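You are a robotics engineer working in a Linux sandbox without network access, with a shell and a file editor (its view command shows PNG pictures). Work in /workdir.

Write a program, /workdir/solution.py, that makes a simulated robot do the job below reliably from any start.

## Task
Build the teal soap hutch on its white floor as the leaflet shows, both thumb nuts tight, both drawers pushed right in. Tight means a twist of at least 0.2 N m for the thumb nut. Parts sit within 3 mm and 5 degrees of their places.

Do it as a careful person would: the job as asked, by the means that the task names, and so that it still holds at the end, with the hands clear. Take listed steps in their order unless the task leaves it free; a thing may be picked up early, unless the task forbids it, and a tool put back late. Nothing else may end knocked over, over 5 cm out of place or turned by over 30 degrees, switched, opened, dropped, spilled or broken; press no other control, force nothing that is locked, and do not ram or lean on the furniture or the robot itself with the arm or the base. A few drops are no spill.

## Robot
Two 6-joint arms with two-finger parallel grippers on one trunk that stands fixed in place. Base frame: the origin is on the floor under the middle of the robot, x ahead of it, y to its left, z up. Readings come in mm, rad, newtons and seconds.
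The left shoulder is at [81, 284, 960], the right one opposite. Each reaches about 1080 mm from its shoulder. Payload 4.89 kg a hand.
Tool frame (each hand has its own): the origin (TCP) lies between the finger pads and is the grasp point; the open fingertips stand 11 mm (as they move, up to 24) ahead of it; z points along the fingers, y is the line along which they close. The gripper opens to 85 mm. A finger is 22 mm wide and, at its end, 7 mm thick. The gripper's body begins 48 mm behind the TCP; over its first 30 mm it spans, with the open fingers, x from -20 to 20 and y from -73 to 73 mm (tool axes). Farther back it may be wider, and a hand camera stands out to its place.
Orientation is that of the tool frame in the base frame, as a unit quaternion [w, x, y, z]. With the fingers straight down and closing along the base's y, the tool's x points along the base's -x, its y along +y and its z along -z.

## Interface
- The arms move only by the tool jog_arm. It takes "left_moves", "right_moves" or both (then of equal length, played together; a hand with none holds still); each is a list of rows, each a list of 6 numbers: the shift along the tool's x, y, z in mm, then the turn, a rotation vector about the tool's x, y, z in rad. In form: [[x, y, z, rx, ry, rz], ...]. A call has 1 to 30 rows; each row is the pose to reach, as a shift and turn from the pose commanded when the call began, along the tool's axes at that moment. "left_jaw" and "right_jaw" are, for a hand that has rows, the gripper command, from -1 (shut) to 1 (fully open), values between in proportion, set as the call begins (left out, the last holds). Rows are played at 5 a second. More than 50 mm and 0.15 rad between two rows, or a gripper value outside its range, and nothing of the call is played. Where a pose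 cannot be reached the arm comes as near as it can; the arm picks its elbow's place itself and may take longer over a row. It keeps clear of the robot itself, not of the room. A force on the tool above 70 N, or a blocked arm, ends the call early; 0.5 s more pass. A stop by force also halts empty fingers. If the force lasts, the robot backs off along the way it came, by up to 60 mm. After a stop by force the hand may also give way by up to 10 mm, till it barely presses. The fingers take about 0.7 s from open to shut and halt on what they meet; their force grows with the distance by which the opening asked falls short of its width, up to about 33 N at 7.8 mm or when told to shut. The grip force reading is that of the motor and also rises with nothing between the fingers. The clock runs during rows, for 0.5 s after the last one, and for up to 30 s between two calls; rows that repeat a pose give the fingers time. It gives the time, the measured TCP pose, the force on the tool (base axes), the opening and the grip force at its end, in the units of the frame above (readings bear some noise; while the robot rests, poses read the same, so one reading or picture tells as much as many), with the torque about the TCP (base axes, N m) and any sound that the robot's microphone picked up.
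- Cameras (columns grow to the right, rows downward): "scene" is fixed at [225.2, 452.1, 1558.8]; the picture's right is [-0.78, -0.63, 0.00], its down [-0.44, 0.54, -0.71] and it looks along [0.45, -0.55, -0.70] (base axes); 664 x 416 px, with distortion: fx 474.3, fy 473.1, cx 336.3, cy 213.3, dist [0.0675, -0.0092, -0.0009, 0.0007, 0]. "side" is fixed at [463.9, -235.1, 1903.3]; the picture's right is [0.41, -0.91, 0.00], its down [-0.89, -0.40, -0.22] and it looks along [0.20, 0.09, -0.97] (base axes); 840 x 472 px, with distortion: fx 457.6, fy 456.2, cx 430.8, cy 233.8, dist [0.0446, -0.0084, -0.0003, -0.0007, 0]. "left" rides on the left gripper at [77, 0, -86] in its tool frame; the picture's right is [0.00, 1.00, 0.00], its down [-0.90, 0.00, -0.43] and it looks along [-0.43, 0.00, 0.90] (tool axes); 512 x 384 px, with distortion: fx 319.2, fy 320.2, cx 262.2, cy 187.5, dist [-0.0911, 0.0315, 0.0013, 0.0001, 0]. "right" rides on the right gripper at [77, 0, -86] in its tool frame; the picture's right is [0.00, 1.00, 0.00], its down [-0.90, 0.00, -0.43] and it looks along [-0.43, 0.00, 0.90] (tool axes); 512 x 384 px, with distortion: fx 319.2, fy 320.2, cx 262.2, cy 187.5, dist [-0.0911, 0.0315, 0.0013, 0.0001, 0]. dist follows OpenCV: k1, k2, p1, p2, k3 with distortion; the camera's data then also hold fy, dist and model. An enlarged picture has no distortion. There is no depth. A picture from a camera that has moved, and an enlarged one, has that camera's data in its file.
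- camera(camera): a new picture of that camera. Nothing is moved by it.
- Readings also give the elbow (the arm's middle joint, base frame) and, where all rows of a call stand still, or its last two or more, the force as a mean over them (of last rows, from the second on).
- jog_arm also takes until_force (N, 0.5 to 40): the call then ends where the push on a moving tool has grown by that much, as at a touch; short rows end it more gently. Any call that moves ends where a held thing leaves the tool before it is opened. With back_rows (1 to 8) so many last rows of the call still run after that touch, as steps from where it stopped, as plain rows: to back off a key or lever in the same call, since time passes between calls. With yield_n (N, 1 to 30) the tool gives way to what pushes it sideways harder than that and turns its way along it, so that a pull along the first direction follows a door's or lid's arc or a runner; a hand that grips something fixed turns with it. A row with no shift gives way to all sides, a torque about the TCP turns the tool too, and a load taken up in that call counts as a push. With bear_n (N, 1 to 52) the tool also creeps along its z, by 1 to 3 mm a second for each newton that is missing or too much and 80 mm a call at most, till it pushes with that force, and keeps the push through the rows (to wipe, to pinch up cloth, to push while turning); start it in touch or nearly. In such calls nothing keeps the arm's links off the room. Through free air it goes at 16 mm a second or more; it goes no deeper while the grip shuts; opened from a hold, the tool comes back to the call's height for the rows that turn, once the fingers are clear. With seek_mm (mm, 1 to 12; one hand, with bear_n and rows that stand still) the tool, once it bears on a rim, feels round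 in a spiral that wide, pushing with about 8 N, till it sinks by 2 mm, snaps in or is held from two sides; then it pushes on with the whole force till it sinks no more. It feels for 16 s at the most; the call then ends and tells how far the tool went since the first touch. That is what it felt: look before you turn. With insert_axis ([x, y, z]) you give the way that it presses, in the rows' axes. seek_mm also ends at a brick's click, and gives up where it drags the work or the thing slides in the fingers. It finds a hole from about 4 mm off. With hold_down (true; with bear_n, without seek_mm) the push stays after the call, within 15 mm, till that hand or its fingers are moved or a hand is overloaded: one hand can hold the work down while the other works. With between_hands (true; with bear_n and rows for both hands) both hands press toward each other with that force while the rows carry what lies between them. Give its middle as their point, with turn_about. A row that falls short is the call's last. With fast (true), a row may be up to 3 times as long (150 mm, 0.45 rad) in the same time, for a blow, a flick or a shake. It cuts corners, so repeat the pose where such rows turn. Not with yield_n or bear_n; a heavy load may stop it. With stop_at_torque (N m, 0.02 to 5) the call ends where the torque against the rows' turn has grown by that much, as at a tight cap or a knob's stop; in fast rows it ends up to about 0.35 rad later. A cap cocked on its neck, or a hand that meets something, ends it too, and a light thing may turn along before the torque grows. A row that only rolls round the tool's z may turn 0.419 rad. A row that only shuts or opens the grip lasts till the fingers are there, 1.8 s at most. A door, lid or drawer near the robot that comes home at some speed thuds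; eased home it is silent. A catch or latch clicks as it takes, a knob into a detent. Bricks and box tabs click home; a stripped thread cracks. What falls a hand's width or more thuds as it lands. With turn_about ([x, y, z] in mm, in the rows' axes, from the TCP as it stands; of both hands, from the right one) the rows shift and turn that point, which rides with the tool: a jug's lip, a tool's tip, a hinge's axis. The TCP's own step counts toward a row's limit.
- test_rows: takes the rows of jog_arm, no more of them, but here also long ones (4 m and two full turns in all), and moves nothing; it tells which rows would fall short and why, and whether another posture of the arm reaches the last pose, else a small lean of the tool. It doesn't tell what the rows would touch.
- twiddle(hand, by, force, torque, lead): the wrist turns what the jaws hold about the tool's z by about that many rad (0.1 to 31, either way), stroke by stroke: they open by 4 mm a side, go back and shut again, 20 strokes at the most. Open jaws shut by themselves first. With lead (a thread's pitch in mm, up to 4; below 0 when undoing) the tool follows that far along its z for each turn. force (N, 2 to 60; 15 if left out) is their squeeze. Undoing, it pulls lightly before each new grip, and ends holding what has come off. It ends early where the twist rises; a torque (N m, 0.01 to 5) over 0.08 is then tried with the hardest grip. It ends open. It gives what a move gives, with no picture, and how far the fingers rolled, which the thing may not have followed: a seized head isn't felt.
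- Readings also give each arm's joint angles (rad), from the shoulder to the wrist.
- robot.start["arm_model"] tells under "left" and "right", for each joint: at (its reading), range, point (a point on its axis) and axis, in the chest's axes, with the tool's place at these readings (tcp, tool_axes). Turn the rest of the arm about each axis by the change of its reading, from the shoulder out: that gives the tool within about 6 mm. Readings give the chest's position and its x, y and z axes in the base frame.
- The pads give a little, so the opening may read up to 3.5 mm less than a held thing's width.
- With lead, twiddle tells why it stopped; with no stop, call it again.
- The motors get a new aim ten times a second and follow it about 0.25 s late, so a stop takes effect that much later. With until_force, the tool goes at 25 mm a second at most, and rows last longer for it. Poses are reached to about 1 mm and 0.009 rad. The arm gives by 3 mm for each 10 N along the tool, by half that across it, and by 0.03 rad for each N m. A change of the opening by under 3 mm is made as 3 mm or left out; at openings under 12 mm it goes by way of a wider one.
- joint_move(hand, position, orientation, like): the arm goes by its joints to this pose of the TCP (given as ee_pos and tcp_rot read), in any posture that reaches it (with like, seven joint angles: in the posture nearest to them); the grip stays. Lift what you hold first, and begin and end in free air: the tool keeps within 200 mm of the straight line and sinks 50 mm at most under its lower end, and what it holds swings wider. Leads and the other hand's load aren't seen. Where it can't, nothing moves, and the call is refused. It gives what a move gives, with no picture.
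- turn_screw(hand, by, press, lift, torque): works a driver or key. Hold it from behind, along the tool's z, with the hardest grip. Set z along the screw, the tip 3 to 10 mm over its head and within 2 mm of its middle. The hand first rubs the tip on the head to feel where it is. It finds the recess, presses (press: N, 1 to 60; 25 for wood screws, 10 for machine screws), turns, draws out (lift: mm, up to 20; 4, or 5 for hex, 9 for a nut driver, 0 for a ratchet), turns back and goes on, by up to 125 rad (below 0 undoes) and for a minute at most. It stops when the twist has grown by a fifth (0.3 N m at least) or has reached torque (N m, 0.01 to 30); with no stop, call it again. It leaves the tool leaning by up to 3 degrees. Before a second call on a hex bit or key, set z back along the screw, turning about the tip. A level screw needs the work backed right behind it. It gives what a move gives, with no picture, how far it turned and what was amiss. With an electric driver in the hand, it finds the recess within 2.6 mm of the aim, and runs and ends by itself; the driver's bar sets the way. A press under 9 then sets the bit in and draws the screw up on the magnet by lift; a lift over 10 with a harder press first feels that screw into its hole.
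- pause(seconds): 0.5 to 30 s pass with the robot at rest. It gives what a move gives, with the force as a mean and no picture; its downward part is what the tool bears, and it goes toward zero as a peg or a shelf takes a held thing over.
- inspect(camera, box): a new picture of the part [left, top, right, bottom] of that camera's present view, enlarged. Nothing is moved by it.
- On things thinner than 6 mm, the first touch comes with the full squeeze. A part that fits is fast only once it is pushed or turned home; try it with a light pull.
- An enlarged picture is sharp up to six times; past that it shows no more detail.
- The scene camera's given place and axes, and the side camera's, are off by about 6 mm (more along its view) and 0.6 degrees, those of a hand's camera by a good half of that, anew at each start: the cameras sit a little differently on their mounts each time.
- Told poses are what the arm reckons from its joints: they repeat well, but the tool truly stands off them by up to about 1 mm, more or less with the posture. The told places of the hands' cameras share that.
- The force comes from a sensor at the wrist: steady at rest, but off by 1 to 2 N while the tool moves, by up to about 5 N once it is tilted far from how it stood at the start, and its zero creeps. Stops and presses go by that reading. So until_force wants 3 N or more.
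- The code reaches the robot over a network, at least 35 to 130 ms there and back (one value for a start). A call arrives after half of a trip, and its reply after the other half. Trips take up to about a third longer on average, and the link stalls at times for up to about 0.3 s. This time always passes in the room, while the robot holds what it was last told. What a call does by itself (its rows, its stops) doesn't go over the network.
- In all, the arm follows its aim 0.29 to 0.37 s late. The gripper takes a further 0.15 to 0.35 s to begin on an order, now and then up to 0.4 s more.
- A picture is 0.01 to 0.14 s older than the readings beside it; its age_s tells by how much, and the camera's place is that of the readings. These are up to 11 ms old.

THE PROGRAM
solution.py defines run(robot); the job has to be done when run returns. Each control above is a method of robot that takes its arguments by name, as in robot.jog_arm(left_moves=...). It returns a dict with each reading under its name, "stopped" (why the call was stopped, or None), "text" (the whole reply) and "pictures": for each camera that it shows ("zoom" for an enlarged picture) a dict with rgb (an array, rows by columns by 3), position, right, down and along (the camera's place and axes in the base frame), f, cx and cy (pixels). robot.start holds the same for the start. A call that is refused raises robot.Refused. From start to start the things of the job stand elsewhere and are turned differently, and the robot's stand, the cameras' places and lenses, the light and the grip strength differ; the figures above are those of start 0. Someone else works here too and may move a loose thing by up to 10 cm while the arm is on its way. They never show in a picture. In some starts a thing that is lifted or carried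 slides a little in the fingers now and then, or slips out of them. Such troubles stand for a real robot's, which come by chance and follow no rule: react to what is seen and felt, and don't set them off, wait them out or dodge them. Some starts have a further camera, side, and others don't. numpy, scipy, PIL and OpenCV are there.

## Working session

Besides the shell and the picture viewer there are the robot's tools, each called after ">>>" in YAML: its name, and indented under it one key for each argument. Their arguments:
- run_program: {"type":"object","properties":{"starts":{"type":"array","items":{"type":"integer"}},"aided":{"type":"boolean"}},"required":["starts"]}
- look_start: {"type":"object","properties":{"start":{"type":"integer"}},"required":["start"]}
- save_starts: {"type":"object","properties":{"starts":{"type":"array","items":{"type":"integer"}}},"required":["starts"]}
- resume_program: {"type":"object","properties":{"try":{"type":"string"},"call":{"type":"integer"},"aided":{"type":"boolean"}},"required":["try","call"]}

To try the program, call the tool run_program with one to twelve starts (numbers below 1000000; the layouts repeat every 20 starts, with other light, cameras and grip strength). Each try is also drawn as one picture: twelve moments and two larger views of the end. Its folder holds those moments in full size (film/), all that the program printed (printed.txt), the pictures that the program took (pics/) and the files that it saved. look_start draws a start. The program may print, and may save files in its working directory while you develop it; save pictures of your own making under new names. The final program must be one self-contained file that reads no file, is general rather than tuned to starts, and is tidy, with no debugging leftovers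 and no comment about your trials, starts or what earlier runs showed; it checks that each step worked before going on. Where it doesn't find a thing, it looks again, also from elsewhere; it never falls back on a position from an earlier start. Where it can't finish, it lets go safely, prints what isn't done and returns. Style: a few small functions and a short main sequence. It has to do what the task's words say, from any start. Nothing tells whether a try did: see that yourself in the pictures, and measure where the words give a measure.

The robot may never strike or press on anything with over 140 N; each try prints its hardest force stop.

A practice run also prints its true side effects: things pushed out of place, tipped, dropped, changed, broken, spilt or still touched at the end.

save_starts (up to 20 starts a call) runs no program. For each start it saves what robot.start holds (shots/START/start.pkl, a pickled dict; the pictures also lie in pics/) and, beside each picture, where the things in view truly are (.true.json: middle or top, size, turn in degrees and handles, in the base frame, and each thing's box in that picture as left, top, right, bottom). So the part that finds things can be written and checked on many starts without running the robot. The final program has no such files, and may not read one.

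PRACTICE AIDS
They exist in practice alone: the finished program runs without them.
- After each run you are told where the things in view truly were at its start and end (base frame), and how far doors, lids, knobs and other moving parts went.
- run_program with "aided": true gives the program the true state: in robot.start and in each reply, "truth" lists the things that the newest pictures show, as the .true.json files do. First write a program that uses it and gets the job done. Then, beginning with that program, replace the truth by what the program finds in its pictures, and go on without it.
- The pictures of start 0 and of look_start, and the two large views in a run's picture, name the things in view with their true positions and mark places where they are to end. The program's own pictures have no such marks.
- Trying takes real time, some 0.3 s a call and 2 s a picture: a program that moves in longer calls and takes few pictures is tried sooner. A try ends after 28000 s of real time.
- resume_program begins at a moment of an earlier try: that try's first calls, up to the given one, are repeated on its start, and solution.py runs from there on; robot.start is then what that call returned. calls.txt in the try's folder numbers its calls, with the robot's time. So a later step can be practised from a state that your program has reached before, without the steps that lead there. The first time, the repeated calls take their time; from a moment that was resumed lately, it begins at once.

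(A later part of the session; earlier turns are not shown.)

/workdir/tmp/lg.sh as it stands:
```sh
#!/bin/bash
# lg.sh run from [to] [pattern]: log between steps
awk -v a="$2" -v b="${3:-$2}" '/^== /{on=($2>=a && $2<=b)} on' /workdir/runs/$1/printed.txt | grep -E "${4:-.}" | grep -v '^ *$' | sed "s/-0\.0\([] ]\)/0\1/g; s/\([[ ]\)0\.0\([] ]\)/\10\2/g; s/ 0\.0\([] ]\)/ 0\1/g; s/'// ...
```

>>> run_program:
  starts: [43,44,45,47,48,52,56,58]
  aided: true

```text
start 43: the program ran to its end; ended at 713 s after 278 calls; force stops 0; side effects: none; picture: runs/023_start43/film.png
truly, at the start (base frame, mm): hutch dowel middle [650.0, 329.0, 762.0], turned -90.0 degrees; hutch dowel middle [650.0, 293.0, 762.0], turned -90.0 degrees; hutch dowel middle [650.0, 257.0, 762.0], turned -90.0 degrees; hutch dowel middle [650.0, 221.0, 762.0], turned -90.0 degrees; left cheek middle [830.0, 266.0, 840.0], turned -90.0 degrees; right cheek middle [830.0, 204.0, 840.0], turned -90.0 degrees; back panel middle [835.0, 335.0, 826.0], turned 0.0 degrees; divided shelf middle [903.0, -423.0, 761.0], turned -90.0 degrees; token drawer middle [712.0, -325.0, 765.0], turned -90.0 degrees; token drawer middle [703.0, -494.0, 765.0], turned 73.0 degrees; gallery rod middle [845.0, 135.0, 769.0], turned 0.0 degrees; hutch roof middle [682.0, -87.0, 761.0], turned -96.0 degrees; thumb nut middle [646.0, 101.0, 748.0], turned -92.0 degrees; thumb nut middle [696.0, 205.0, 748.0], turned -141.0 degrees
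truly, at the end (base frame, mm): hutch dowel middle [795.0, 57.0, 764.0], turned -107.0 degrees; hutch dowel middle [890.0, 58.0, 764.0], turned 150.0 degrees; hutch dowel middle [816.0, -205.0, 793.0], turned 129.0 degrees; hutch dowel middle [905.0, -225.0, 769.0], turned 172.0 degrees; left cheek middle [850.0, 76.0, 853.0], turned -90.0 degrees; right cheek middle [852.0, -316.0, 783.0], turned 168.0 degrees; back panel middle [929.0, -79.0, 839.0], turned -89.0 degrees; divided shelf middle [903.0, -423.0, 761.0], turned -90.0 degrees; token drawer middle [711.0, -325.0, 765.0], turned -90.0 degrees; token drawer middle [703.0, -494.0, 765.0], turned 73.0 degrees; gallery rod middle [845.0, 135.0, 769.0], turned 0.0 degrees; hutch roof middle [682.0, -87.0, 761.0], turned -96.0 degrees; thumb nut middle [646.0, 101.0, 748.0], turned -92.0 degrees; thumb nut middle [696.0, 205.0, 748.0], turned -141.0 degrees
                                                                                                                                                                                                                                                                                                                                                                                                                                                                                                                                                                                                                                                                                                                                                                                                                                                                                                                                                                                                                                                                                                                                                                                                                                                                                                                                                                                                                                                                                                                              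                                                                                                                                                                                                                                                                                                                                                                                                                                                                                                                                                                                                                                                                             
0#26:0.0 1#49:0.0 2#85:0.0 3#108:0.0 4#131:0.0 5#193:0.0 FAILED #278   File "solution.py", line 1321, in build_in
    raise Trouble(f"the {part.name} is not in its place")
<run_path>.Trouble: the back panel is not in its place
 | jam dowel#68, LOST#140, rec right c#140, LOST#157, rec right c#157, rec back pa#242, rec back pa#251, rec back pa#260, rec back pa#269 real 1580s

start 44: the program ran to its end; ended at 947 s after 357 calls; force stops 0; side effects: none; picture: runs/023_start44/film.png
truly, at the start (base frame, mm): hutch dowel middle [650.0, 279.0, 762.0], turned -90.0 degrees; hutch dowel middle [650.0, 243.0, 762.0], turned -90.0 degrees; hutch dowel middle [650.0, 207.0, 762.0], turned -90.0 degrees; hutch dowel middle [650.0, 171.0, 762.0], turned -90.0 degrees; left cheek middle [830.0, 216.0, 840.0], turned -90.0 degrees; right cheek middle [830.0, 154.0, 840.0], turned -90.0 degrees; back panel middle [835.0, 285.0, 826.0], turned 0.0 degrees; divided shelf middle [904.0, -456.0, 761.0], turned -89.0 degrees; token drawer middle [724.0, -388.0, 765.0], turned -89.0 degrees; token drawer middle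 [703.0, -582.0, 765.0], turned -53.0 degrees; gallery rod middle [845.0, 85.0, 769.0], turned 0.0 degrees; hutch roof middle [674.0, -123.0, 761.0], turned -95.0 degrees; thumb nut middle [631.0, 82.0, 748.0], turned -122.0 degrees; thumb nut middle [699.0, 187.0, 748.0], turned 77.0 degrees; hutch floor middle [850.0, -130.0, 755.0], turned -90.0 degrees
truly, at the end (base frame, mm): hutch dowel middle [795.0, 6.0, 763.0], turned -130.0 degrees; hutch dowel middle [890.0, 5.0, 763.0], turned 170.0 degrees; hutch dowel middle [794.0, -264.0, 764.0], turned 95.0 degrees; hutch dowel middle [889.0, -265.0, 763.0], turned -159.0 degrees; left cheek middle [850.0, 2.0, 853.0], turned -91.0 degrees; right cheek middle [848.0, -260.0, 853.0], turned -91.0 degrees; back panel middle [923.0, -129.0, 839.0], turned -90.0 degrees; divided shelf middle [842.0, -128.0, 839.0], turned -91.0 degrees; token drawer middle [724.0, -388.0, 765.0], turned -89.0 degrees; token drawer middle [703.0, -582.0, 765.0], turned -53.0 degrees; gallery rod middle [789.0, -130.0, 850.0], turned 90.0 degrees; hutch roof middle [896.0, -130.0, 944.0], turned -90.0 degrees; thumb nut middle [883.0, -264.0, 946.0], turned -155.0 degrees; thumb nut middle [699.0, 187.0, 748.0], turned 77.0 degrees
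                                                                                                                                                                                                                                                                                                                                                                                                                                                                                                                                                                                                                                                                                                                                                                                                                                                                                                                                                                                                                                                                                                                                                                                                                                                                                                                                                                                                                                                                                                                                                                                                                                                                                                                                                                                                                                                                                                                                                                                                                                                                                                                                                                                                                                                                                                          
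0#26:0.0 1#50:0.0 2#77:0.0 3#102:0.0 4#127:0.0 5#152:0.0 6#175:0.0 7#205:0.0 8#231:0.0 9#262:0.0 FAILED #357   File "solution.py", line 1008, in find
    raise Trouble(f"the {thing.name} was not found")
<run_path>.Trouble: the thumb nut was not found
 | rec thumb n#348 real 1709s

start 45: the program ran to its end; ended at 105 s after 28 calls; force stops 0; side effects: none; picture: runs/023_start45/film.png
truly, at the start (base frame, mm): hutch dowel middle [650.0, 129.0, 762.0], turned -90.0 degrees; hutch dowel middle [650.0, 93.0, 762.0], turned -90.0 degrees; hutch dowel middle [650.0, 57.0, 762.0], turned -90.0 degrees; hutch dowel middle [650.0, 21.0, 762.0], turned -90.0 degrees; left cheek middle [830.0, 66.0, 840.0], turned -90.0 degrees; right cheek middle [830.0, 4.0, 840.0], turned -90.0 degrees; back panel middle [835.0, 135.0, 826.0], turned 0.0 degrees; divided shelf middle [905.0, -605.0, 761.0], turned -90.0 degrees; token drawer middle [699.0, -548.0, 765.0], turned -91.0 degrees; token drawer middle [711.0, -755.0, 765.0], turned -33.0 degrees; gallery rod middle [845.0, -65.0, 769.0], turned 0.0 degrees; hutch roof middle [696.0, -259.0, 761.0], turned -91.0 degrees; thumb nut middle [632.0, -56.0, 748.0], turned 66.0 degrees; thumb nut middle [696.0, -11.0, 748.0], turned 9.0 degrees; hutch floor middle [850.0, -280.0, 755.0], turned -90.0 degrees
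truly, at the end (base frame, mm): hutch dowel middle [650.0, 129.0, 762.0], turned -90.0 degrees; hutch dowel middle [650.0, 93.0, 762.0], turned -90.0 degrees; hutch dowel middle [650.0, 57.0, 762.0], turned -90.0 degrees; hutch dowel middle [650.0, 21.0, 762.0], turned -90.0 degrees; left cheek middle [830.0, 66.0, 840.0], turned -90.0 degrees; right cheek middle [830.0, 4.0, 840.0], turned -90.0 degrees; back panel middle [835.0, 135.0, 826.0], turned 0.0 degrees; divided shelf middle [905.0, -605.0, 761.0], turned -90.0 degrees; token drawer middle [699.0, -548.0, 765.0], turned -91.0 degrees; token drawer middle [711.0, -755.0, 765.0], turned -33.0 degrees; gallery rod middle [845.0, -65.0, 769.0], turned 0.0 degrees; hutch roof middle [646.0, -302.0, 761.0], turned -89.0 degrees; thumb nut middle [632.0, -56.0, 748.0], turned 66.0 degrees; thumb nut middle [696.0, -11.0, 748.0], turned 9.0 degrees; hutch floor middle [850.0, -280.0, 755.0], turned -90.0 degrees
                                                                                                                                                                                                                                                                                                                                                                                                                                                                                                                                                                                                                                                                                                                                                                                                                                                                                                                                                                                                                                                                                                                                                                                                                                                                                                                                                                                                                                                                        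                                                                                                                                                                                                                                                                                                                                                                                                                                                                                                                                                                                                                                                                                                                                                                                                                                                                                                                                              
FAILED #28   File "solution.py", line 1107, in take
    raise Trouble(f"the {part.name} is not where it was")
<run_path>.Trouble: the roof is not where it was
 |  real 245s

start 47: the program ran to its end; ended at 963 s after 373 calls; force stops 0; side effects: none; picture: runs/023_start47/film.png
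truly, at the start (base frame, mm): hutch dowel middle [650.0, 129.0, 762.0], turned -90.0 degrees; hutch dowel middle [650.0, 93.0, 762.0], turned -90.0 degrees; hutch dowel middle [650.0, 57.0, 762.0], turned -90.0 degrees; hutch dowel middle [650.0, 21.0, 762.0], turned -90.0 degrees; left cheek middle [830.0, 66.0, 840.0], turned -90.0 degrees; right cheek middle [830.0, 4.0, 840.0], turned -90.0 degrees; back panel middle [835.0, 135.0, 826.0], turned 0.0 degrees; divided shelf middle [911.0, -619.0, 761.0], turned -90.0 degrees; token drawer middle [711.0, -541.0, 765.0], turned -95.0 degrees; token drawer middle [724.0, -765.0, 765.0], turned 177.0 degrees; gallery rod middle [845.0, -65.0, 769.0], turned 0.0 degrees; hutch roof middle [679.0, -239.0, 761.0], turned 95.0 degrees; thumb nut middle [646.0, -47.0, 748.0], turned 47.0 degrees; thumb nut middle [710.0, 11.0, 748.0], turned 12.0 degrees; hutch floor middle [850.0, -280.0, 755.0], turned -90.0 degrees
truly, at the end (base frame, mm): hutch dowel middle [795.0, -147.0, 762.0], turned -81.0 degrees; hutch dowel middle [890.0, -143.0, 764.0], turned -127.0 degrees; hutch dowel middle [811.0, -426.0, 775.0], turned -63.0 degrees; hutch dowel middle [906.0, -421.0, 775.0], turned -61.0 degrees; left cheek middle [852.0, -151.0, 855.0], turned -87.0 degrees; right cheek middle [865.0, -416.0, 864.0], turned -87.0 degrees; back panel middle [932.0, -281.0, 840.0], turned 93.0 degrees; divided shelf middle [851.0, -284.0, 845.0], turned -87.0 degrees; token drawer middle [711.0, -541.0, 765.0], turned -95.0 degrees; token drawer middle [724.0, -765.0, 765.0], turned 177.0 degrees; gallery rod middle [799.0, -286.0, 856.0], turned 93.0 degrees; hutch roof middle [907.0, -280.0, 950.0], turned -87.0 degrees;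 thumb nut middle [900.0, -415.0, 957.0], turned -126.0 degrees; thumb nut middle [710.0, 11.0, 748.0], turned 12.0 degrees
                                                                                                                                                                                                                                                                                                                                                                                                                                                                                                                                                                                                                                                                                                                                                                                                                                                                                                                                                                                                                                                                                                                                                                                                                                                                                                                                                                                                                                                                                                                                                                                                                                                                                                                                                                                                                                                                                                                                                                                                                                                                                                                                                                                                                                                             
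0#26:0.0 1#49:0.0 2#73:0.0 3#97:0.0 4#122:0.0 5#145:0.0 6#169:0.0 7#202:0.0 8#228:0.0 9#266:0.0 FAILED #373   File "solution.py", line 825, in travel
    raise Trouble(f"the {self.name} arm stopped on its way ({stopped})")
<run_path>.Trouble: the right arm stopped on its way (None)
 | rec rod#234, rec thumb n#370 real 1678s

start 48: the program ran to its end; ended at 586 s after 256 calls; force stops 0; side effects: hutch top is still touched; picture: runs/023_start48/film.png
truly, at the start (base frame, mm): hutch dowel middle [650.0, 329.0, 762.0], turned -90.0 degrees; hutch dowel middle [650.0, 293.0, 762.0], turned -90.0 degrees; hutch dowel middle [650.0, 257.0, 762.0], turned -90.0 degrees; hutch dowel middle [650.0, 221.0, 762.0], turned -90.0 degrees; left cheek middle [830.0, 266.0, 840.0], turned -90.0 degrees; right cheek middle [830.0, 204.0, 840.0], turned -90.0 degrees; back panel middle [835.0, 335.0, 826.0], turned 0.0 degrees; divided shelf middle [916.0, -433.0, 761.0], turned -88.0 degrees; token drawer middle [713.0, -320.0, 765.0], turned -92.0 degrees; token drawer middle [701.0, -502.0, 765.0], turned -64.0 degrees; gallery rod middle [845.0, 135.0, 769.0], turned 0.0 degrees; hutch roof middle [685.0, -73.0, 761.0], turned -90.0 degrees; thumb nut middle [633.0, 143.0, 748.0], turned -110.0 degrees; thumb nut middle [703.0, 216.0, 748.0], turned 178.0 degrees; hutch floor middle [850.0, -80.0, 755.0], turned -90.0 degrees
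truly, at the end (base frame, mm): hutch dowel middle [795.0, 54.0, 763.0], turned -104.0 degrees; hutch dowel middle [890.0, 55.0, 763.0], turned 145.0 degrees; hutch dowel middle [795.0, -216.0, 763.0], turned 105.0 degrees; hutch dowel middle [890.0, -215.0, 763.0], turned -166.0 degrees; left cheek middle [850.0, 51.0, 853.0], turned -89.0 degrees; right cheek middle [851.0, -212.0, 853.0], turned -90.0 degrees; back panel middle [925.0, -79.0, 839.0], turned -90.0 degrees; divided shelf middle [842.0, -81.0, 839.0], turned -90.0 degrees; token drawer middle [713.0, -320.0, 765.0], turned -92.0 degrees; token drawer middle [701.0, -502.0, 765.0], turned -64.0 degrees; gallery rod middle [790.0, -83.0, 850.0], turned -90.0 degrees; hutch roof middle [686.0, -73.0, 791.0], turned -90.0 degrees; thumb nut middle [633.0, 143.0, 748.0], turned -110.0 degrees; thumb nut middle [703.0, 216.0, 748.0], turned 178.0 degrees; hutch floor middle [850.0, -80.0, 755.0], turned -90.0 degrees
                                                                                                                                                                                                                                                                                                                                                                                                                                                                                                                                                                                                                                                                                                                                                                                                                                                                                                                                                                                                                                                                                                                                                                                                                                                                                                                                                                                                                                                           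                                                                                                                                                                                                                                                                                                                                                                                                                                                                                                                                                                                                                                                                                                                                                                                                                                                                
0#26:0.0 1#49:0.0 2#74:0.0 3#98:0.0 4#121:0.0 5#146:0.0 6#169:0.0 7#199:0.0 8#226:0.0 FAILED #256   File "solution.py", line 1321, in build_in
    raise Trouble(f"the {part.name} is not in its place")
<run_path>.Trouble: the roof is not in its place
 |  real 976s

start 52: the program ran to its end; ended at 1293 s after 469 calls; force stops 0; side effects: none; picture: runs/023_start52/film.png
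truly, at the start (base frame, mm): hutch dowel middle [700.0, 229.0, 762.0], turned -90.0 degrees; hutch dowel middle [700.0, 193.0, 762.0], turned -90.0 degrees; hutch dowel middle [700.0, 157.0, 762.0], turned -90.0 degrees; hutch dowel middle [700.0, 121.0, 762.0], turned -90.0 degrees; left cheek middle [880.0, 166.0, 840.0], turned -90.0 degrees; right cheek middle [880.0, 104.0, 840.0], turned -90.0 degrees; back panel middle [885.0, 235.0, 826.0], turned 0.0 degrees; divided shelf middle [949.0, -495.0, 761.0], turned -89.0 degrees; token drawer middle [751.0, -415.0, 765.0], turned -95.0 degrees; token drawer middle [749.0, -607.0, 765.0], turned -83.0 degrees; gallery rod middle [895.0, 35.0, 769.0], turned 0.0 degrees; hutch roof middle [759.0, -180.0, 761.0], turned -89.0 degrees; thumb nut middle [679.0, -73.0, 748.0], turned -81.0 degrees; thumb nut middle [756.0, 114.0, 748.0], turned 13.0 degrees; hutch floor middle [900.0, -180.0, 755.0], turned -90.0 degrees
truly, at the end (base frame, mm): hutch dowel middle [846.0, -45.0, 764.0], turned -148.0 degrees; hutch dowel middle [941.0, -47.0, 764.0], turned -161.0 degrees; hutch dowel middle [844.0, -315.0, 762.0], turned -99.0 degrees; hutch dowel middle [939.0, -317.0, 764.0], turned 172.0 degrees; left cheek middle [902.0, -50.0, 853.0], turned -91.0 degrees; right cheek middle [899.0, -312.0, 853.0], turned -91.0 degrees; back panel middle [974.0, -183.0, 839.0], turned 89.0 degrees; divided shelf middle [894.0, -181.0, 839.0], turned -91.0 degrees; token drawer middle [751.0, -415.0, 765.0], turned -95.0 degrees; token drawer middle [749.0, -607.0, 765.0], turned -83.0 degrees; gallery rod middle [841.0, -181.0, 850.0], turned 89.0 degrees; hutch roof middle [948.0, -181.0, 944.0], turned -91.0 degrees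; thumb nut middle [934.0, -317.0, 946.0], turned -63.0 degrees; thumb nut middle [937.0, -47.0, 946.0], turned 33.0 degrees
                                                                                                                                                                                                                                                                                                                                                                                                                                                                                                                                                                                                                                                                                                                                                                                                                                                                                                                                                                                                                                                                                                                                                                                                                                                                                                                                                                                                                                                                                                                                                                                                                                                                                                                                                                                                                                                                                                                                                                                                                                                                                                                                                                                                                                                                                               
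0#49:0.0 1#73:0.0 2#97:0.0 3#120:0.0 4#144:0.0 5#168:0.0 6#191:0.0 7#225:0.0 8#251:0.0 9#281:0.0 10#304:0.0 FAILED #469   File "solution.py", line 1008, in find
    raise Trouble(f"the {thing.name} was not found")
<run_path>.Trouble: the thumb nut was not found
 | rec thumb n#460 real 2384s

start 56: the program ran to its end; ended at 964 s after 517 calls; force stops 0; side effects: none; picture: runs/023_start56/film.png
truly, at the start (base frame, mm): hutch dowel middle [700.0, 329.0, 762.0], turned -90.0 degrees; hutch dowel middle [700.0, 293.0, 762.0], turned -90.0 degrees; hutch dowel middle [700.0, 257.0, 762.0], turned -90.0 degrees; hutch dowel middle [700.0, 221.0, 762.0], turned -90.0 degrees; left cheek middle [880.0, 266.0, 840.0], turned -90.0 degrees; right cheek middle [880.0, 204.0, 840.0], turned -90.0 degrees; back panel middle [885.0, 335.0, 826.0], turned 0.0 degrees; divided shelf middle [1002.0, -438.0, 761.0], turned -89.0 degrees; token drawer middle [803.0, -336.0, 765.0], turned -79.0 degrees; token drawer middle [778.0, -539.0, 765.0], turned 127.0 degrees; gallery rod middle [895.0, 135.0, 769.0], turned 0.0 degrees; hutch roof middle [731.0, -72.0, 761.0], turned -93.0 degrees; thumb nut middle [672.0, 120.0, 748.0], turned -77.0 degrees; thumb nut middle [753.0, 241.0, 748.0], turned -121.0 degrees; hutch floor middle [900.0, -80.0, 755.0], turned -90.0 degrees
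truly, at the end (base frame, mm): hutch dowel middle [865.0, -38.0, 776.0], turned -135.0 degrees; hutch dowel middle [942.0, 67.0, 762.0], turned -72.0 degrees; hutch dowel middle [845.0, -216.0, 762.0], turned 126.0 degrees; hutch dowel middle [940.0, -216.0, 762.0], turned -160.0 degrees; left cheek middle [933.0, -49.0, 860.0], turned -83.0 degrees; right cheek middle [952.0, -317.0, 862.0], turned -88.0 degrees; back panel middle [1016.0, -177.0, 821.0], turned -84.0 degrees; divided shelf middle [925.0, -184.0, 800.0], turned -86.0 degrees; token drawer middle [803.0, -336.0, 765.0], turned -79.0 degrees; token drawer middle [778.0, -539.0, 765.0], turned 127.0 degrees; gallery rod middle [885.0, -187.0, 874.0], turned -85.0 degrees; hutch roof middle [1013.0, -184.0, 940.0], turned -82.0 degrees; thumb nut middle [924.0, -202.0, 797.0], turned 166.0 degrees; thumb nut middle [753.0, 241.0, 748.0], turned -121.0 degrees
                                                                                                                                                                                                                                                                                                                                                                                                                                                                                                                                                                                                                                                                                                                                                                                                                                                                                                                                                                                                                                                                                                                                                                                                                                                                                                                                                                                                                                                                                                                  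                                                                                                                                                                                                                                                                                                                                                                                                                                                                                                                                                                                                                                                                                                                                                                                         
0#26:0.0 1#49:0.0 2#74:0.0 3#98:0.0 4#121:0.0 5#146:0.0 6#169:0.0 7#199:0.0 8#226:0.0 9#249:0.0 FAILED #517   File "solution.py", line 1008, in find
    raise Trouble(f"the {thing.name} was not found")
<run_path>.Trouble: the thumb nut was not found
 | rec thumb n#508 real 1620s

start 58: the program ran to its end; ended at 704 s after 332 calls; force stops 0; side effects: none; picture: runs/023_start58/film.png
truly, at the start (base frame, mm): hutch dowel middle [700.0, 279.0, 762.0], turned -90.0 degrees; hutch dowel middle [700.0, 243.0, 762.0], turned -90.0 degrees; hutch dowel middle [700.0, 207.0, 762.0], turned -90.0 degrees; hutch dowel middle [700.0, 171.0, 762.0], turned -90.0 degrees; left cheek middle [880.0, 216.0, 840.0], turned -90.0 degrees; right cheek middle [880.0, 154.0, 840.0], turned -90.0 degrees; back panel middle [885.0, 285.0, 826.0], turned 0.0 degrees; divided shelf middle [975.0, -457.0, 761.0], turned 88.0 degrees; token drawer middle [758.0, -385.0, 765.0], turned -85.0 degrees; token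 drawer middle [771.0, -574.0, 765.0], turned 20.0 degrees; gallery rod middle [895.0, 85.0, 769.0], turned 0.0 degrees; hutch roof middle [728.0, -143.0, 761.0], turned -102.0 degrees; thumb nut middle [738.0, 50.0, 748.0], turned 155.0 degrees; thumb nut middle [751.0, 131.0, 748.0], turned 67.0 degrees; hutch floor middle [900.0, -130.0, 755.0], turned -90.0 degrees
truly, at the end (base frame, mm): hutch dowel middle [873.0, -39.0, 775.0], turned -133.0 degrees; hutch dowel middle [967.0, -35.0, 775.0], turned -149.0 degrees; hutch dowel middle [844.0, -266.0, 762.0], turned -103.0 degrees; hutch dowel middle [939.0, -266.0, 762.0], turned -168.0 degrees; left cheek middle [928.0, -54.0, 863.0], turned -88.0 degrees; right cheek middle [924.0, -320.0, 836.0], turned -94.0 degrees; back panel middle [1000.0, -189.0, 832.0], turned -91.0 degrees; divided shelf middle [913.0, -183.0, 835.0], turned -89.0 degrees; token drawer middle [758.0, -387.0, 765.0], turned -86.0 degrees; token drawer middle [771.0, -574.0, 765.0], turned 20.0 degrees; gallery rod middle [866.0, -188.0, 846.0], turned 89.0 degrees; hutch roof middle [972.0, -198.0, 944.0], turned -91.0 degrees; thumb nut middle [958.0, -333.0, 934.0], turned 164.0 degrees; thumb nut middle [751.0, 131.0, 748.0], turned 67.0 degrees
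                                                                                                                                                                                                                                                                                                                                                                                                                                                                                                                                                                                                                                                                                                                                                                                                                                                                                                                                                                                                                                                                                                                                                                                                                                                                                                                                                                                                                                                                                                                                                                                                                                                                                                                                                                                                                                                                                                                                                                                                                                                                                                                                                                                                                                                                                
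0#26:0.0 1#49:0.0 2#73:0.0 3#96:0.0 4#120:0.0 5#145:0.0 6#168:0.0 7#198:0.0 8#225:0.0 9#255:0.0 FAILED #332   File "solution.py", line 1008, in find
    raise Trouble(f"the {thing.name} was not found")
<run_path>.Trouble: the thumb nut was not found
 | rec thumb n#280, LOST#323, rec thumb n#323 real 1217s
```

```bash
cd /workdir; cat > tmp/lc.sh <<'E'
#!/bin/bash
# compact log
W=400 /workdir/tmp/lg.sh "$@" | grep -v "  like\|fit#" | sed -E 's/ t[0-9]+ ([lr]) n([0-9]+) \[[^]]*\]/ \1\2/; s/until_force/uf/; s/stop_at_torque/st/; s/stopped in row ([0-9]+) \([a-z]*\): the (force on the tool|torque).*/STOP\1/; s/ g[0-9]+ / /; s/ vs goal//; s/^ *//; s/ +$//; s/thumb nut/nut/' | cut -c1-${W:-150}
E
chmod +x tmp/lc.sh; tmp/lc.sh 023_start47 10 | awk 'NR<=22 || NR%4==0' | head -50; echo; tmp/lc.sh 023_start44 10 | tail -32 | head -22
```

```text
== 10 nut from call 291
plan nut: right cost 6.1 pt [0 0 4] tilt 0 lean 0 2.7s
#292 r30 {jaw: -0.04} -> [504.2 -125.6 906.2] F[0.2 -0.5 0.3] T[0.09 -0.01 0.01] o40.8
#293 r11 {jaw: -0.04} -> [645.4 -44.6 837.4] F[0.4 -0.1 1.0] T[0.03 0.01 -0.01] o40.8
#295 r1  -> [646.2 -41.9 815.0] F[0.7 0.3 1.1] T[-0.02 0.08 0.00] o40.8
#296 r10 {uf: 8} -> [645.8 -42.5 767.5] F[0.3 -0.5 1.0] T[0.08 0.02 0.01] o40.8
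#297 r3 {jaw: -1.0} -> [645.8 -42.5 767.4] F[0.2 -0.4 0.9] T[0.08 -0.03 0.02] o27.2
#298 r3  -> [645.8 -41.9 797.5] F[-0.2 0.1 -0.6] T[-0.01 -0.05 -0.02] o27.2
#299 r27  -> [869.2 -413.8 1009.3] F[0.1 -0.7 0] T[0.10 -0.03 -0.01] o27.2
#300 l4 {jaw: 1.0} -> [808.1 -154.8 1134.7] F[0.8 0.1 -1.5] T[-0.20 0.03 -0.13] o85.0
meas#302 nut held err [3.7 0.4 -4.7] rel [3.3 -0.7 -4.8] tilt 0 yaw -43.0 [-17.8 1.3 39.8 0 0.8 -0.2]
#303 r10  -> [886.5 -415.2 986.3] F[0.3 -0.1 0.2] T[0.01 0.02 0.00] o27.2
#306 l7 {jaw: 1.0} -> [695.0 -224.5 1121.1] F[-0.8 -0.6 -1.7] T[-0.06 -0.23 0.08] o85.0
meas#307 nut held err [4.7 1.8 -5.9] rel [4.3 0.6 -6.0] tilt 1 yaw -28.0 [1.4 -0.4 14.6 -0.5 0 14.8]
#308 r2 {uf: 7} -> [884.6 -414.9 988.4] F[0.3 -0.2 -0.5] T[0.06 0.02 0.00] o27.2
#309 r8 {uf: 7} -> [884.8 -414.8 978.9] F[0.2 0.6 0.3] T[-0.06 -0.01 0.00] o27.2
#310 r7 {uf: 4} -> [884.8 -414.8 976.6] F[0.1 0 1.8] T[0.03 -0.02 0.00] o27.2 STOP7
meas#312 nut held err [0.5 1.4 0.3] rel [0.1 0.2 0.2] tilt 1 yaw -28.0 [-3.6 -0.8 10.8 -0.3 -1.1 14.8]
#313 r1  -> [887.5 -414.8 976.5] F[-2.8 -0.4 6.7] T[0.03 0.12 0.01] o27.2
#314 r2  -> [888.5 -414.3 981.4] F[0.4 0 -0.4] T[0.02 0.01 -0.01] o27.2
#315 r4  -> [873.7 -415.0 1010.1] F[-0.1 -0.2 -0.5] T[0.06 -0.04 -0.02] o27.2
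meas#317 nut held err [1.0 0.4 -0.2] rel [0.5 -0.8 -0.3] tilt 0 yaw -27.0 [-15.3 -0.7 44.3 0.1 -0.1 15.3]
#319 r10  -> [887.0 -417.7 981.9] F[-0.3 0 0.3] T[0.02 -0.07 0.01] o27.2
#325 r8 {uf: 7} -> [887.6 -420.3 971.3] F[0.1 0.2 -0.4] T[-0.03 0.01 -0.01] o27.2
#330 r19 {jaw: -0.04} -> [887.7 -419.0 965.2] F[-0.5 -0.6 0.4] T[0.10 -0.10 -0.01] o41.2
#334 r19 {jaw: -0.04} -> [887.9 -418.9 964.9] F[0.5 0.3 0.8] T[-0.04 0.01 -0.02] o40.8
#338 r19 {jaw: -0.04} -> [887.9 -419.1 965.0] F[-0.6 -0.4 0.3] T[0.08 -0.12 -0.02] o40.8
#342 r19 {jaw: -0.04} -> [887.7 -419.9 965.0] F[0.1 0.4 0.3] T[-0.04 -0.02 0.00] o40.8
#346 r19 {jaw: -0.04} -> [887.7 -419.2 965.3] F[-0.8 0.2 0.7] T[-0.01 -0.13 -0.04] o40.8
#350 r19 {jaw: -0.04} -> [888.0 -419.6 965.1] F[0.4 0.3 0.9] T[-0.02 0.02 -0.02] o40.8
#354 r19 {jaw: -0.04} -> [887.9 -419.7 965.3] F[0.1 -0.9 0.8] T[0.14 -0.03 -0.02] o41.2
#358 r19 {jaw: -0.04} -> [887.9 -419.5 965.2] F[-0.4 -0.4 -0.2] T[0.08 -0.09 0.01] o41.2
#362 r19 {jaw: -0.04} -> [887.5 -419.5 965.0] F[0.9 0.1 -0.2] T[0.01 0.09 -0.02] o41.2
#366 r19 {jaw: -0.04} -> [887.8 -419.2 965.0] F[0.1 0.1 -0.7] T[-0.01 -0.02 -0.03] o41.2
#370 r3 {jaw: -0.04} -> [876.7 -423.7 965.1] F[-2.0 2.7 -4.8] T[0.13 0.18 0.04] o41.2
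#373 r22 {jaw: 1.0} -> [607.8 -266.9 1158.3] F[-0.2 0.4 1.3] T[-0.02 -0.07 -0.03] o85.0
<run_path>.Trouble: the right arm stopped on its way (None)

#329 r19 {st: 0.3, jaw: -1.0} -> [882.7 -261.7 970.0] F[0.8 -1.7 -1.1] T[0.06 0.06 0.06] o27.2
#330 r19 {jaw: -0.04} -> [884.6 -268.4 969.8] F[0.3 -0.7 0.6] T[0.01 0.01 0.02] o41.2
#331 r19 {st: 0.3, jaw: -1.0} -> [882.6 -261.9 970.0] F[0.5 -1.7 -1.3] T[0.09 0.02 0.06] o25.2
#332 r19 {jaw: -0.04} -> [884.2 -268.5 969.5] F[-0.2 0.2 0] T[-0.05 -0.02 -0.01] o41.6
#333 r19 {st: 0.3, jaw: -1.0} -> [882.5 -261.9 970.0] F[0.2 -1.1 -1.2] T[0.03 0.03 0.03] o27.2
#334 r19 {jaw: -0.04} -> [884.2 -268.8 969.4] F[0 0 0.6] T[-0.09 0.00 0.01] o41.2
#335 r19 {st: 0.3, jaw: -1.0} -> [882.7 -261.7 970.1] F[-0.3 -1.5 -0.9] T[0.10 -0.02 0.08] o25.2
#336 r19 {jaw: -0.04} -> [883.9 -267.9 970.1] F[0.2 0.4 0.1] T[-0.06 -0.01 0.02] o41.6
#337 r19 {st: 0.3, jaw: -1.0} -> [882.6 -261.4 970.1] F[-0.7 -2.5 -0.9] T[0.06 0.03 0.10] o27.2
#338 r19 {jaw: -0.04} -> [883.7 -268.1 969.7] F[1.1 -0.5 -0.3] T[0.08 0.09 0.09] o41.2
#339 r19 {st: 0.3, jaw: -1.0} -> [882.9 -262.3 969.2] F[-1.0 -2.6 -1.5] T[0.13 -0.06 0.13] o25.2
#340 r19 {jaw: -0.04} -> [883.9 -268.6 969.4] F[0.2 0.1 1.1] T[-0.11 0.01 0.03] o41.6
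#341 r19 {st: 0.3, jaw: -1.0} -> [882.9 -261.8 969.9] F[0.7 -1.7 -0.5] T[0.12 0.09 0.07] o27.2
#342 r19 {jaw: -0.04} -> [884.0 -267.9 970.4] F[-0.6 0 0.7] T[-0.05 -0.09 -0.04] o41.2
#343 r19 {st: 0.3, jaw: -1.0} -> [882.7 -262.3 970.0] F[-0.5 -2.9 -1.2] T[0.14 -0.01 0.12] o25.2
#344 r19 {jaw: -0.04} -> [884.2 -268.3 969.9] F[0.6 -0.2 0.2] T[0.00 0.04 0.07] o41.6
#345 r19 {st: 0.3, jaw: -1.0} -> [885.4 -266.1 971.1] F[6.7 -11.9 0.8] T[-0.09 -0.07 0.27] o25.2
#346 r19 {jaw: -0.04} -> [884.5 -268.7 969.7] F[0.6 0.2 0.8] T[-0.09 0.06 0.04] o41.2
#347 r19 {st: 0.3, jaw: -1.0} -> [887.5 -267.8 978.9] F[13.5 -15.5 10.3] T[-0.19 -0.29 0.06] o0.0
#348 r3 {jaw: -0.04} -> [889.3 -269.7 981.0] F[0.5 -1.6 -1.4] T[0.12 -0.05 0.11] o41.2
the nut does not get tight
#349 r10 {uf: 5} -> [863.6 -247.0 1007.8] F[1.3 -1.3 -1.3] T[0.12 0.05 0.01] o41.2
```

```bash
cd /workdir; tmp/lc.sh 023_start47 10 | grep "st: 0.3" | tail -8; tmp/lc.sh 023_start52 10 11 | grep -E "st: 0.3|==|plan|meas|nut" | awk '/st:/{a[n++]=$0; next} {for(i=(n>6?n-6:0);i<n;i++) print a[i]; n=0; print}' | cut -c1-125; tmp/lc.sh 023_start56 10 | head -52 | cut -c1-125 | grep -v "^#[0-9]* l"
```

```text
#355 r19 {st: 0.3, jaw: -1.0} -> [879.1 -414.4 965.3] F[-1.5 -2.7 0] T[-0.36 -0.17 -0.01] o25.2
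#357 r19 {st: 0.3, jaw: -1.0} -> [879.1 -414.4 964.7] F[-0.2 -1.8 0.1] T[-0.16 0.05 -0.01] o27.2
#359 r19 {st: 0.3, jaw: -1.0} -> [878.7 -414.1 964.8] F[-1.3 -2.2 0.4] T[-0.14 0.02 0.02] o25.2
#361 r19 {st: 0.3, jaw: -1.0} -> [879.4 -414.3 964.7] F[-0.2 -2.5 0.2] T[-0.23 -0.09 0.01] o27.2
#363 r19 {st: 0.3, jaw: -1.0} -> [878.9 -414.0 965.2] F[-0.5 -1.9 0.1] T[-0.23 -0.01 -0.01] o25.2
#365 r19 {st: 0.3, jaw: -1.0} -> [879.0 -414.7 964.8] F[-0.7 -3.5 -0.2] T[-0.22 -0.02 0.04] o27.2
#367 r19 {st: 0.3, jaw: -1.0} -> [879.7 -415.0 965.7] F[3.2 -5.0 1.6] T[0.00 -0.04 0.70] o25.6
#369 r19 {st: 0.3, jaw: -1.0} -> [877.6 -425.0 968.9] F[-3.9 -3.4 -1.8] T[0.00 0.27 -0.26] o0.0 STOP18
== 10 nut from call 304
plan nut: right cost 6.4 pt [0 0 4] tilt 40 lean 0 2.0s
meas#314 nut held err [-1.4 0 -0.7] rel [0.7 -0.2 -0.6] tilt 0 yaw -21.0 [-13.6 2.8 44.0 0 -0.2 60.1]
meas#319 nut held err [-0.5 0.9 0.7] rel [1.6 0.7 0.8] tilt 0 yaw -21.0 [0.3 0.7 16.4 0 -0.3 60.1]
meas#324 nut held err [-1.0 1.0 -0.1] rel [1.1 0.7 0] tilt 0 yaw -21.0 [1.0 1.2 5.6 1.8 -3.0 60.0]
#359 r19 {st: 0.3, jaw: -1.0} -> [925.5 -307.4 968.8] F[3.2 0.1 -1.1] T[-0.32 -0.14 0.01] o25.2
#361 r19 {st: 0.3, jaw: -1.0} -> [926.0 -307.5 968.0] F[3.3 -0.3 -1.0] T[-0.26 -0.04 -0.01] o27.2
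#363 r19 {st: 0.3, jaw: -1.0} -> [925.7 -307.7 967.8] F[2.2 -0.2 -2.0] T[-0.34 -0.14 0.15] o25.2
#365 r19 {st: 0.3, jaw: -1.0} -> [924.5 -305.9 969.1] F[-2.8 2.2 -0.8] T[-0.33 0.00 0.60] o26.0
#367 r19 {st: 0.3, jaw: -1.0} -> [925.6 -322.7 968.0] F[-0.4 -3.2 1.3] T[-0.20 -0.05 -0.06] o25.6 STOP9
#369 r19 {st: 0.3, jaw: -1.0} -> [925.6 -322.6 968.2] F[0.3 -2.4 0.4] T[-0.27 -0.09 -0.12] o26.0 STOP9
meas#373 nut free err [-1.9 0 0.1] rel [0.8 -0.3 0.2] tilt 0 yaw -64.0 [-0.1 -0.3 -0.2 0 -0.1 0]
== 11 nut from call 373
plan nut: right cost 7.9 pt [0 0 4] tilt 40 lean 0 1.5s
meas#383 nut held err [-3.2 -0.9 -0.7] rel [-0.6 -1.2 -0.6] tilt 0 yaw 75.0 [-17.7 1.9 44.0 0.2 0 60.4]
meas#388 nut held err [-3.2 -0.8 -0.6] rel [-0.5 -1.0 -0.5] tilt 0 yaw 75.0 [0.4 1.0 16.1 0.2 -0.2 60.4]
meas#393 nut held err [-3.4 -0.7 -0.1] rel [-0.8 -1.0 0.1] tilt 1 yaw 78.0 [-0.8 1.0 10.7 0.1 -0.3 60.4]
meas#398 nut held err [-3.0 0 -1.4] rel [-0.4 -0.3 -1.3] tilt 2 yaw 78.0 [-14.5 -0.3 43.3 -0.2 0.1 59.9]
meas#403 nut held err [-3.0 -0.2 -0.8] rel [-0.4 -0.4 -0.6] tilt 2 yaw 78.0 [0.5 0.6 16.0 -0.3 0 59.9]
meas#408 nut held err [-3.3 -0.1 -1.1] rel [-0.7 -0.4 -0.5] tilt 0 yaw 79.0 [0.3 1.0 5.6 1.7 -2.3 59.8]
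#449 r19 {st: 0.3, jaw: -1.0} -> [924.4 -44.5 970.1] F[4.8 0 -2.2] T[0.03 -0.25 0.02] o25.2
#451 r19 {st: 0.3, jaw: -1.0} -> [924.9 -44.9 970.1] F[4.4 0.2 -2.1] T[0.04 -0.28 0.00] o25.2
#453 r19 {st: 0.3, jaw: -1.0} -> [924.5 -44.8 970.5] F[5.3 0.3 -0.2] T[-0.23 -0.28 0.02] o25.2
#455 r19 {st: 0.3, jaw: -1.0} -> [924.6 -44.3 969.9] F[4.1 0.9 -2.0] T[-0.31 -0.18 0.00] o25.2
#457 r19 {st: 0.3, jaw: -1.0} -> [923.3 -42.2 970.3] F[-0.3 3.7 -1.9] T[-0.12 -0.23 -0.02] o26.4
#459 r19 {st: 0.3, jaw: -1.0} -> [920.4 -41.2 978.4] F[-7.8 4.0 10.4] T[-0.25 -0.22 -0.06] o0.0
the nut does not get tight
cands nut: 0.12@[646 -810 740]0 0.09@[784 449 740]0 0.08@[641 -135 740]-0
<run_path>.Trouble: the nut was not found
== 10 nut from call 274
plan nut: right cost 6.5 pt [0 0 4] tilt 40 lean 0 1.8s
#275 r30 {jaw: -0.04} -> [692.2 52.8 941.9] F[0.6 2.5 1.0] T[-0.33 0.05 0.12] o41.6
#276 r7 {jaw: -0.04} -> [671.2 66.8 821.5] F[0.6 3.0 0.8] T[-0.38 0.05 0.14] o41.6
#278 r1  -> [670.2 80.2 804.9] F[0.7 2.8 1.2] T[-0.42 0.05 0.13] o41.6
#279 r10 {uf: 8} -> [670.7 111.0 767.9] F[1.2 2.3 0.7] T[-0.31 0.11 0.16] o41.6
#280 r3 {jaw: -1.0} -> [670.7 111.0 768.1] F[0.9 2.8 2.3] T[-0.36 0.06 0.10] o25.2
#281 r3  -> [670.5 110.8 797.5] F[0.4 2.1 0.2] T[-0.29 0.03 0.07] o25.2
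#282 r23  -> [915.9 -223.4 1010.3] F[-0.6 3.3 0.5] T[-0.45 -0.04 -0.06] o25.2
meas#285 nut held err [-1.7 0.6 -0.9] rel [0.3 0.8 -0.9] tilt 1 yaw -83.0 [-16.2 1.3 43.7 1.6 -2.5 75.1]
#286 r4  -> [932.7 -223.0 983.8] F[-0.2 3.6 0.7] T[-0.52 0.00 -0.04] o25.2
meas#290 nut held err [-1.5 0.1 0.5] rel [0.5 0.3 0.5] tilt 2 yaw -83.0 [-0.1 0.4 17.1 -0.1 0 74.8]
#291 r1 {uf: 7} -> [932.5 -223.0 982.2] F[-0.7 3.1 1.6] T[-0.54 -0.05 -0.06] o25.2
#292 r8 {uf: 7} -> [932.4 -222.8 973.2] F[0.3 3.1 -0.1] T[-0.37 0.02 0.00] o25.2
#293 r6 {uf: 4} -> [932.9 -222.7 972.3] F[0.2 3.0 1.9] T[-0.40 0.00 -0.05] o25.2 STOP5
meas#295 nut held err [-2.4 0.3 0] rel [-0.4 0.5 0.5] tilt 0 yaw -83.0 [0.1 1.0 5.6 2.0 -2.1 74.9]
#296 r19 {st: 0.3, jaw: -1.0} -> [932.3 -222.5 972.7] F[-0.7 3.2 1.3] T[-0.18 0.09 -0.12] o25.2 STOP6
#297 r5 {jaw: -0.04} -> [932.6 -222.0 966.6] F[0 3.4 0.7] T[-0.45 0.01 0.00] o41.6
#298 r19 {st: 0.3, jaw: -1.0} -> [928.1 -217.8 967.1] F[-0.2 2.9 -1.4] T[-0.29 -0.32 -0.21] o25.2 STOP17
#299 r3 {jaw: -0.04} -> [928.1 -217.7 967.1] F[-0.9 2.5 -1.8] T[-0.31 -0.22 -0.21] o41.6
#300 r9 {uf: 5} -> [904.8 -215.2 1000.1] F[-1.6 2.6 -1.3] T[-0.30 -0.27 -0.19] o41.6
meas#302 nut free err [-1.4 -0.4 0.7] rel [0.2 -0.2 0.7] tilt 0 yaw -167.0 [0.3 -0.3 6.3 -2.2 -0.3 74.8]
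plan nut: right cost 6.2 pt [0 0 4] tilt 40 lean 0 0.8s
#303 r3 {jaw: -0.04} -> [880.1 -200.8 1025.5] F[-1.7 2.4 -2.1] T[-0.30 -0.36 -0.20] o41.6
#305 r1  -> [892.8 -205.5 1009.7] F[-2.3 2.8 -1.7] T[-0.32 -0.38 -0.23] o41.6
#306 r10 {uf: 8} -> [923.8 -214.2 973.6] F[-2.6 2.7 -1.4] T[-0.31 -0.38 -0.20] o41.6
#307 r3 {jaw: -1.0} -> [923.7 -214.0 973.5] F[-2.1 3.6 -1.9] T[-0.38 -0.40 -0.23] o25.2
#308 r3  -> [923.3 -213.8 1003.6] F[-1.3 2.8 -7.8] T[-0.39 -0.35 -0.23] o25.2
#309 r26  -> [915.6 -223.3 1010.9] F[0 3.4 0] T[-0.38 0.00 0.00] o26.0
meas#312 nut held err [-4.8 -2.8 5.7] rel [39.7 -104.1 13.7] tilt 15 yaw -83.0 [-18.4 -0.5 44.3 0.3 -0.2 75.5]
#313 r5  -> [933.1 -222.1 982.9] F[-0.5 3.3 0.5] T[-0.44 -0.01 -0.03] o26.0
meas#317 nut held err [-5.8 -0.8 -0.6] rel [38.7 -102.1 7.4] tilt 15 yaw -84.0 [-2.7 1.2 10.1 -6.0 7.3 74.9]
#318 r6  -> [934.1 -228.2 987.8] F[-0.7 4.3 -1.2] T[-0.32 -0.09 -0.12] o26.0
meas#322 nut held err [-5.6 2.2 -0.2] rel [38.9 -99.1 7.8] tilt 9 yaw -84.0 [-0.2 3.4 16.4 -0.4 0.2 75.0]
#323 r1  -> [934.4 -231.5 987.2] F[-0.3 4.3 0] T[-0.44 -0.01 -0.07] o26.0
meas#327 nut held err [-5.8 7.0 0.8] rel [38.7 -94.3 8.8] tilt 9 yaw -84.0 [0.6 4.3 16.4 -0.5 0.3 75.1]
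#328 r4 {uf: 7} -> [933.8 -235.7 986.7] F[-0.5 4.1 -0.4] T[-0.38 -0.04 -0.09] o26.0
#329 r8 {uf: 7} -> [933.9 -235.6 978.2] F[0.2 3.7 0.6] T[-0.44 0.06 0.01] o26.0
#330 r7 {uf: 4} -> [933.8 -235.5 971.5] F[-0.7 3.9 -0.4] T[-0.36 -0.06 -0.09] o26.0
meas#332 nut held err [-5.0 3.5 -2.8] rel [39.5 -97.8 5.2] tilt 9 yaw -84.0 [0.4 -3.2 -2.2 -0.2 0 75.1]
#333 r2  -> [933.0 -232.3 980.7] F[-0.6 3.1 -0.4] T[-0.30 -0.04 -0.10] o26.0
#334 r2  -> [933.1 -232.1 989.6] F[-0.2 3.6 -0.6] T[-0.34 -0.01 -0.06] o26.0
#335 r4  -> [919.1 -232.6 1017.6] F[-0.4 3.4 -0.8] T[-0.26 -0.05 -0.07] o26.0
meas#337 nut held err [-0.7 6.8 -2.6] rel [43.8 -94.5 5.4] tilt 9 yaw -84.0 [-10.4 2.8 44.0 -1.7 2.0 75.0]
#338 r4  -> [929.1 -236.8 989.1] F[-0.3 4.0 -0.2] T[-0.38 -0.01 -0.06] o26.0
```

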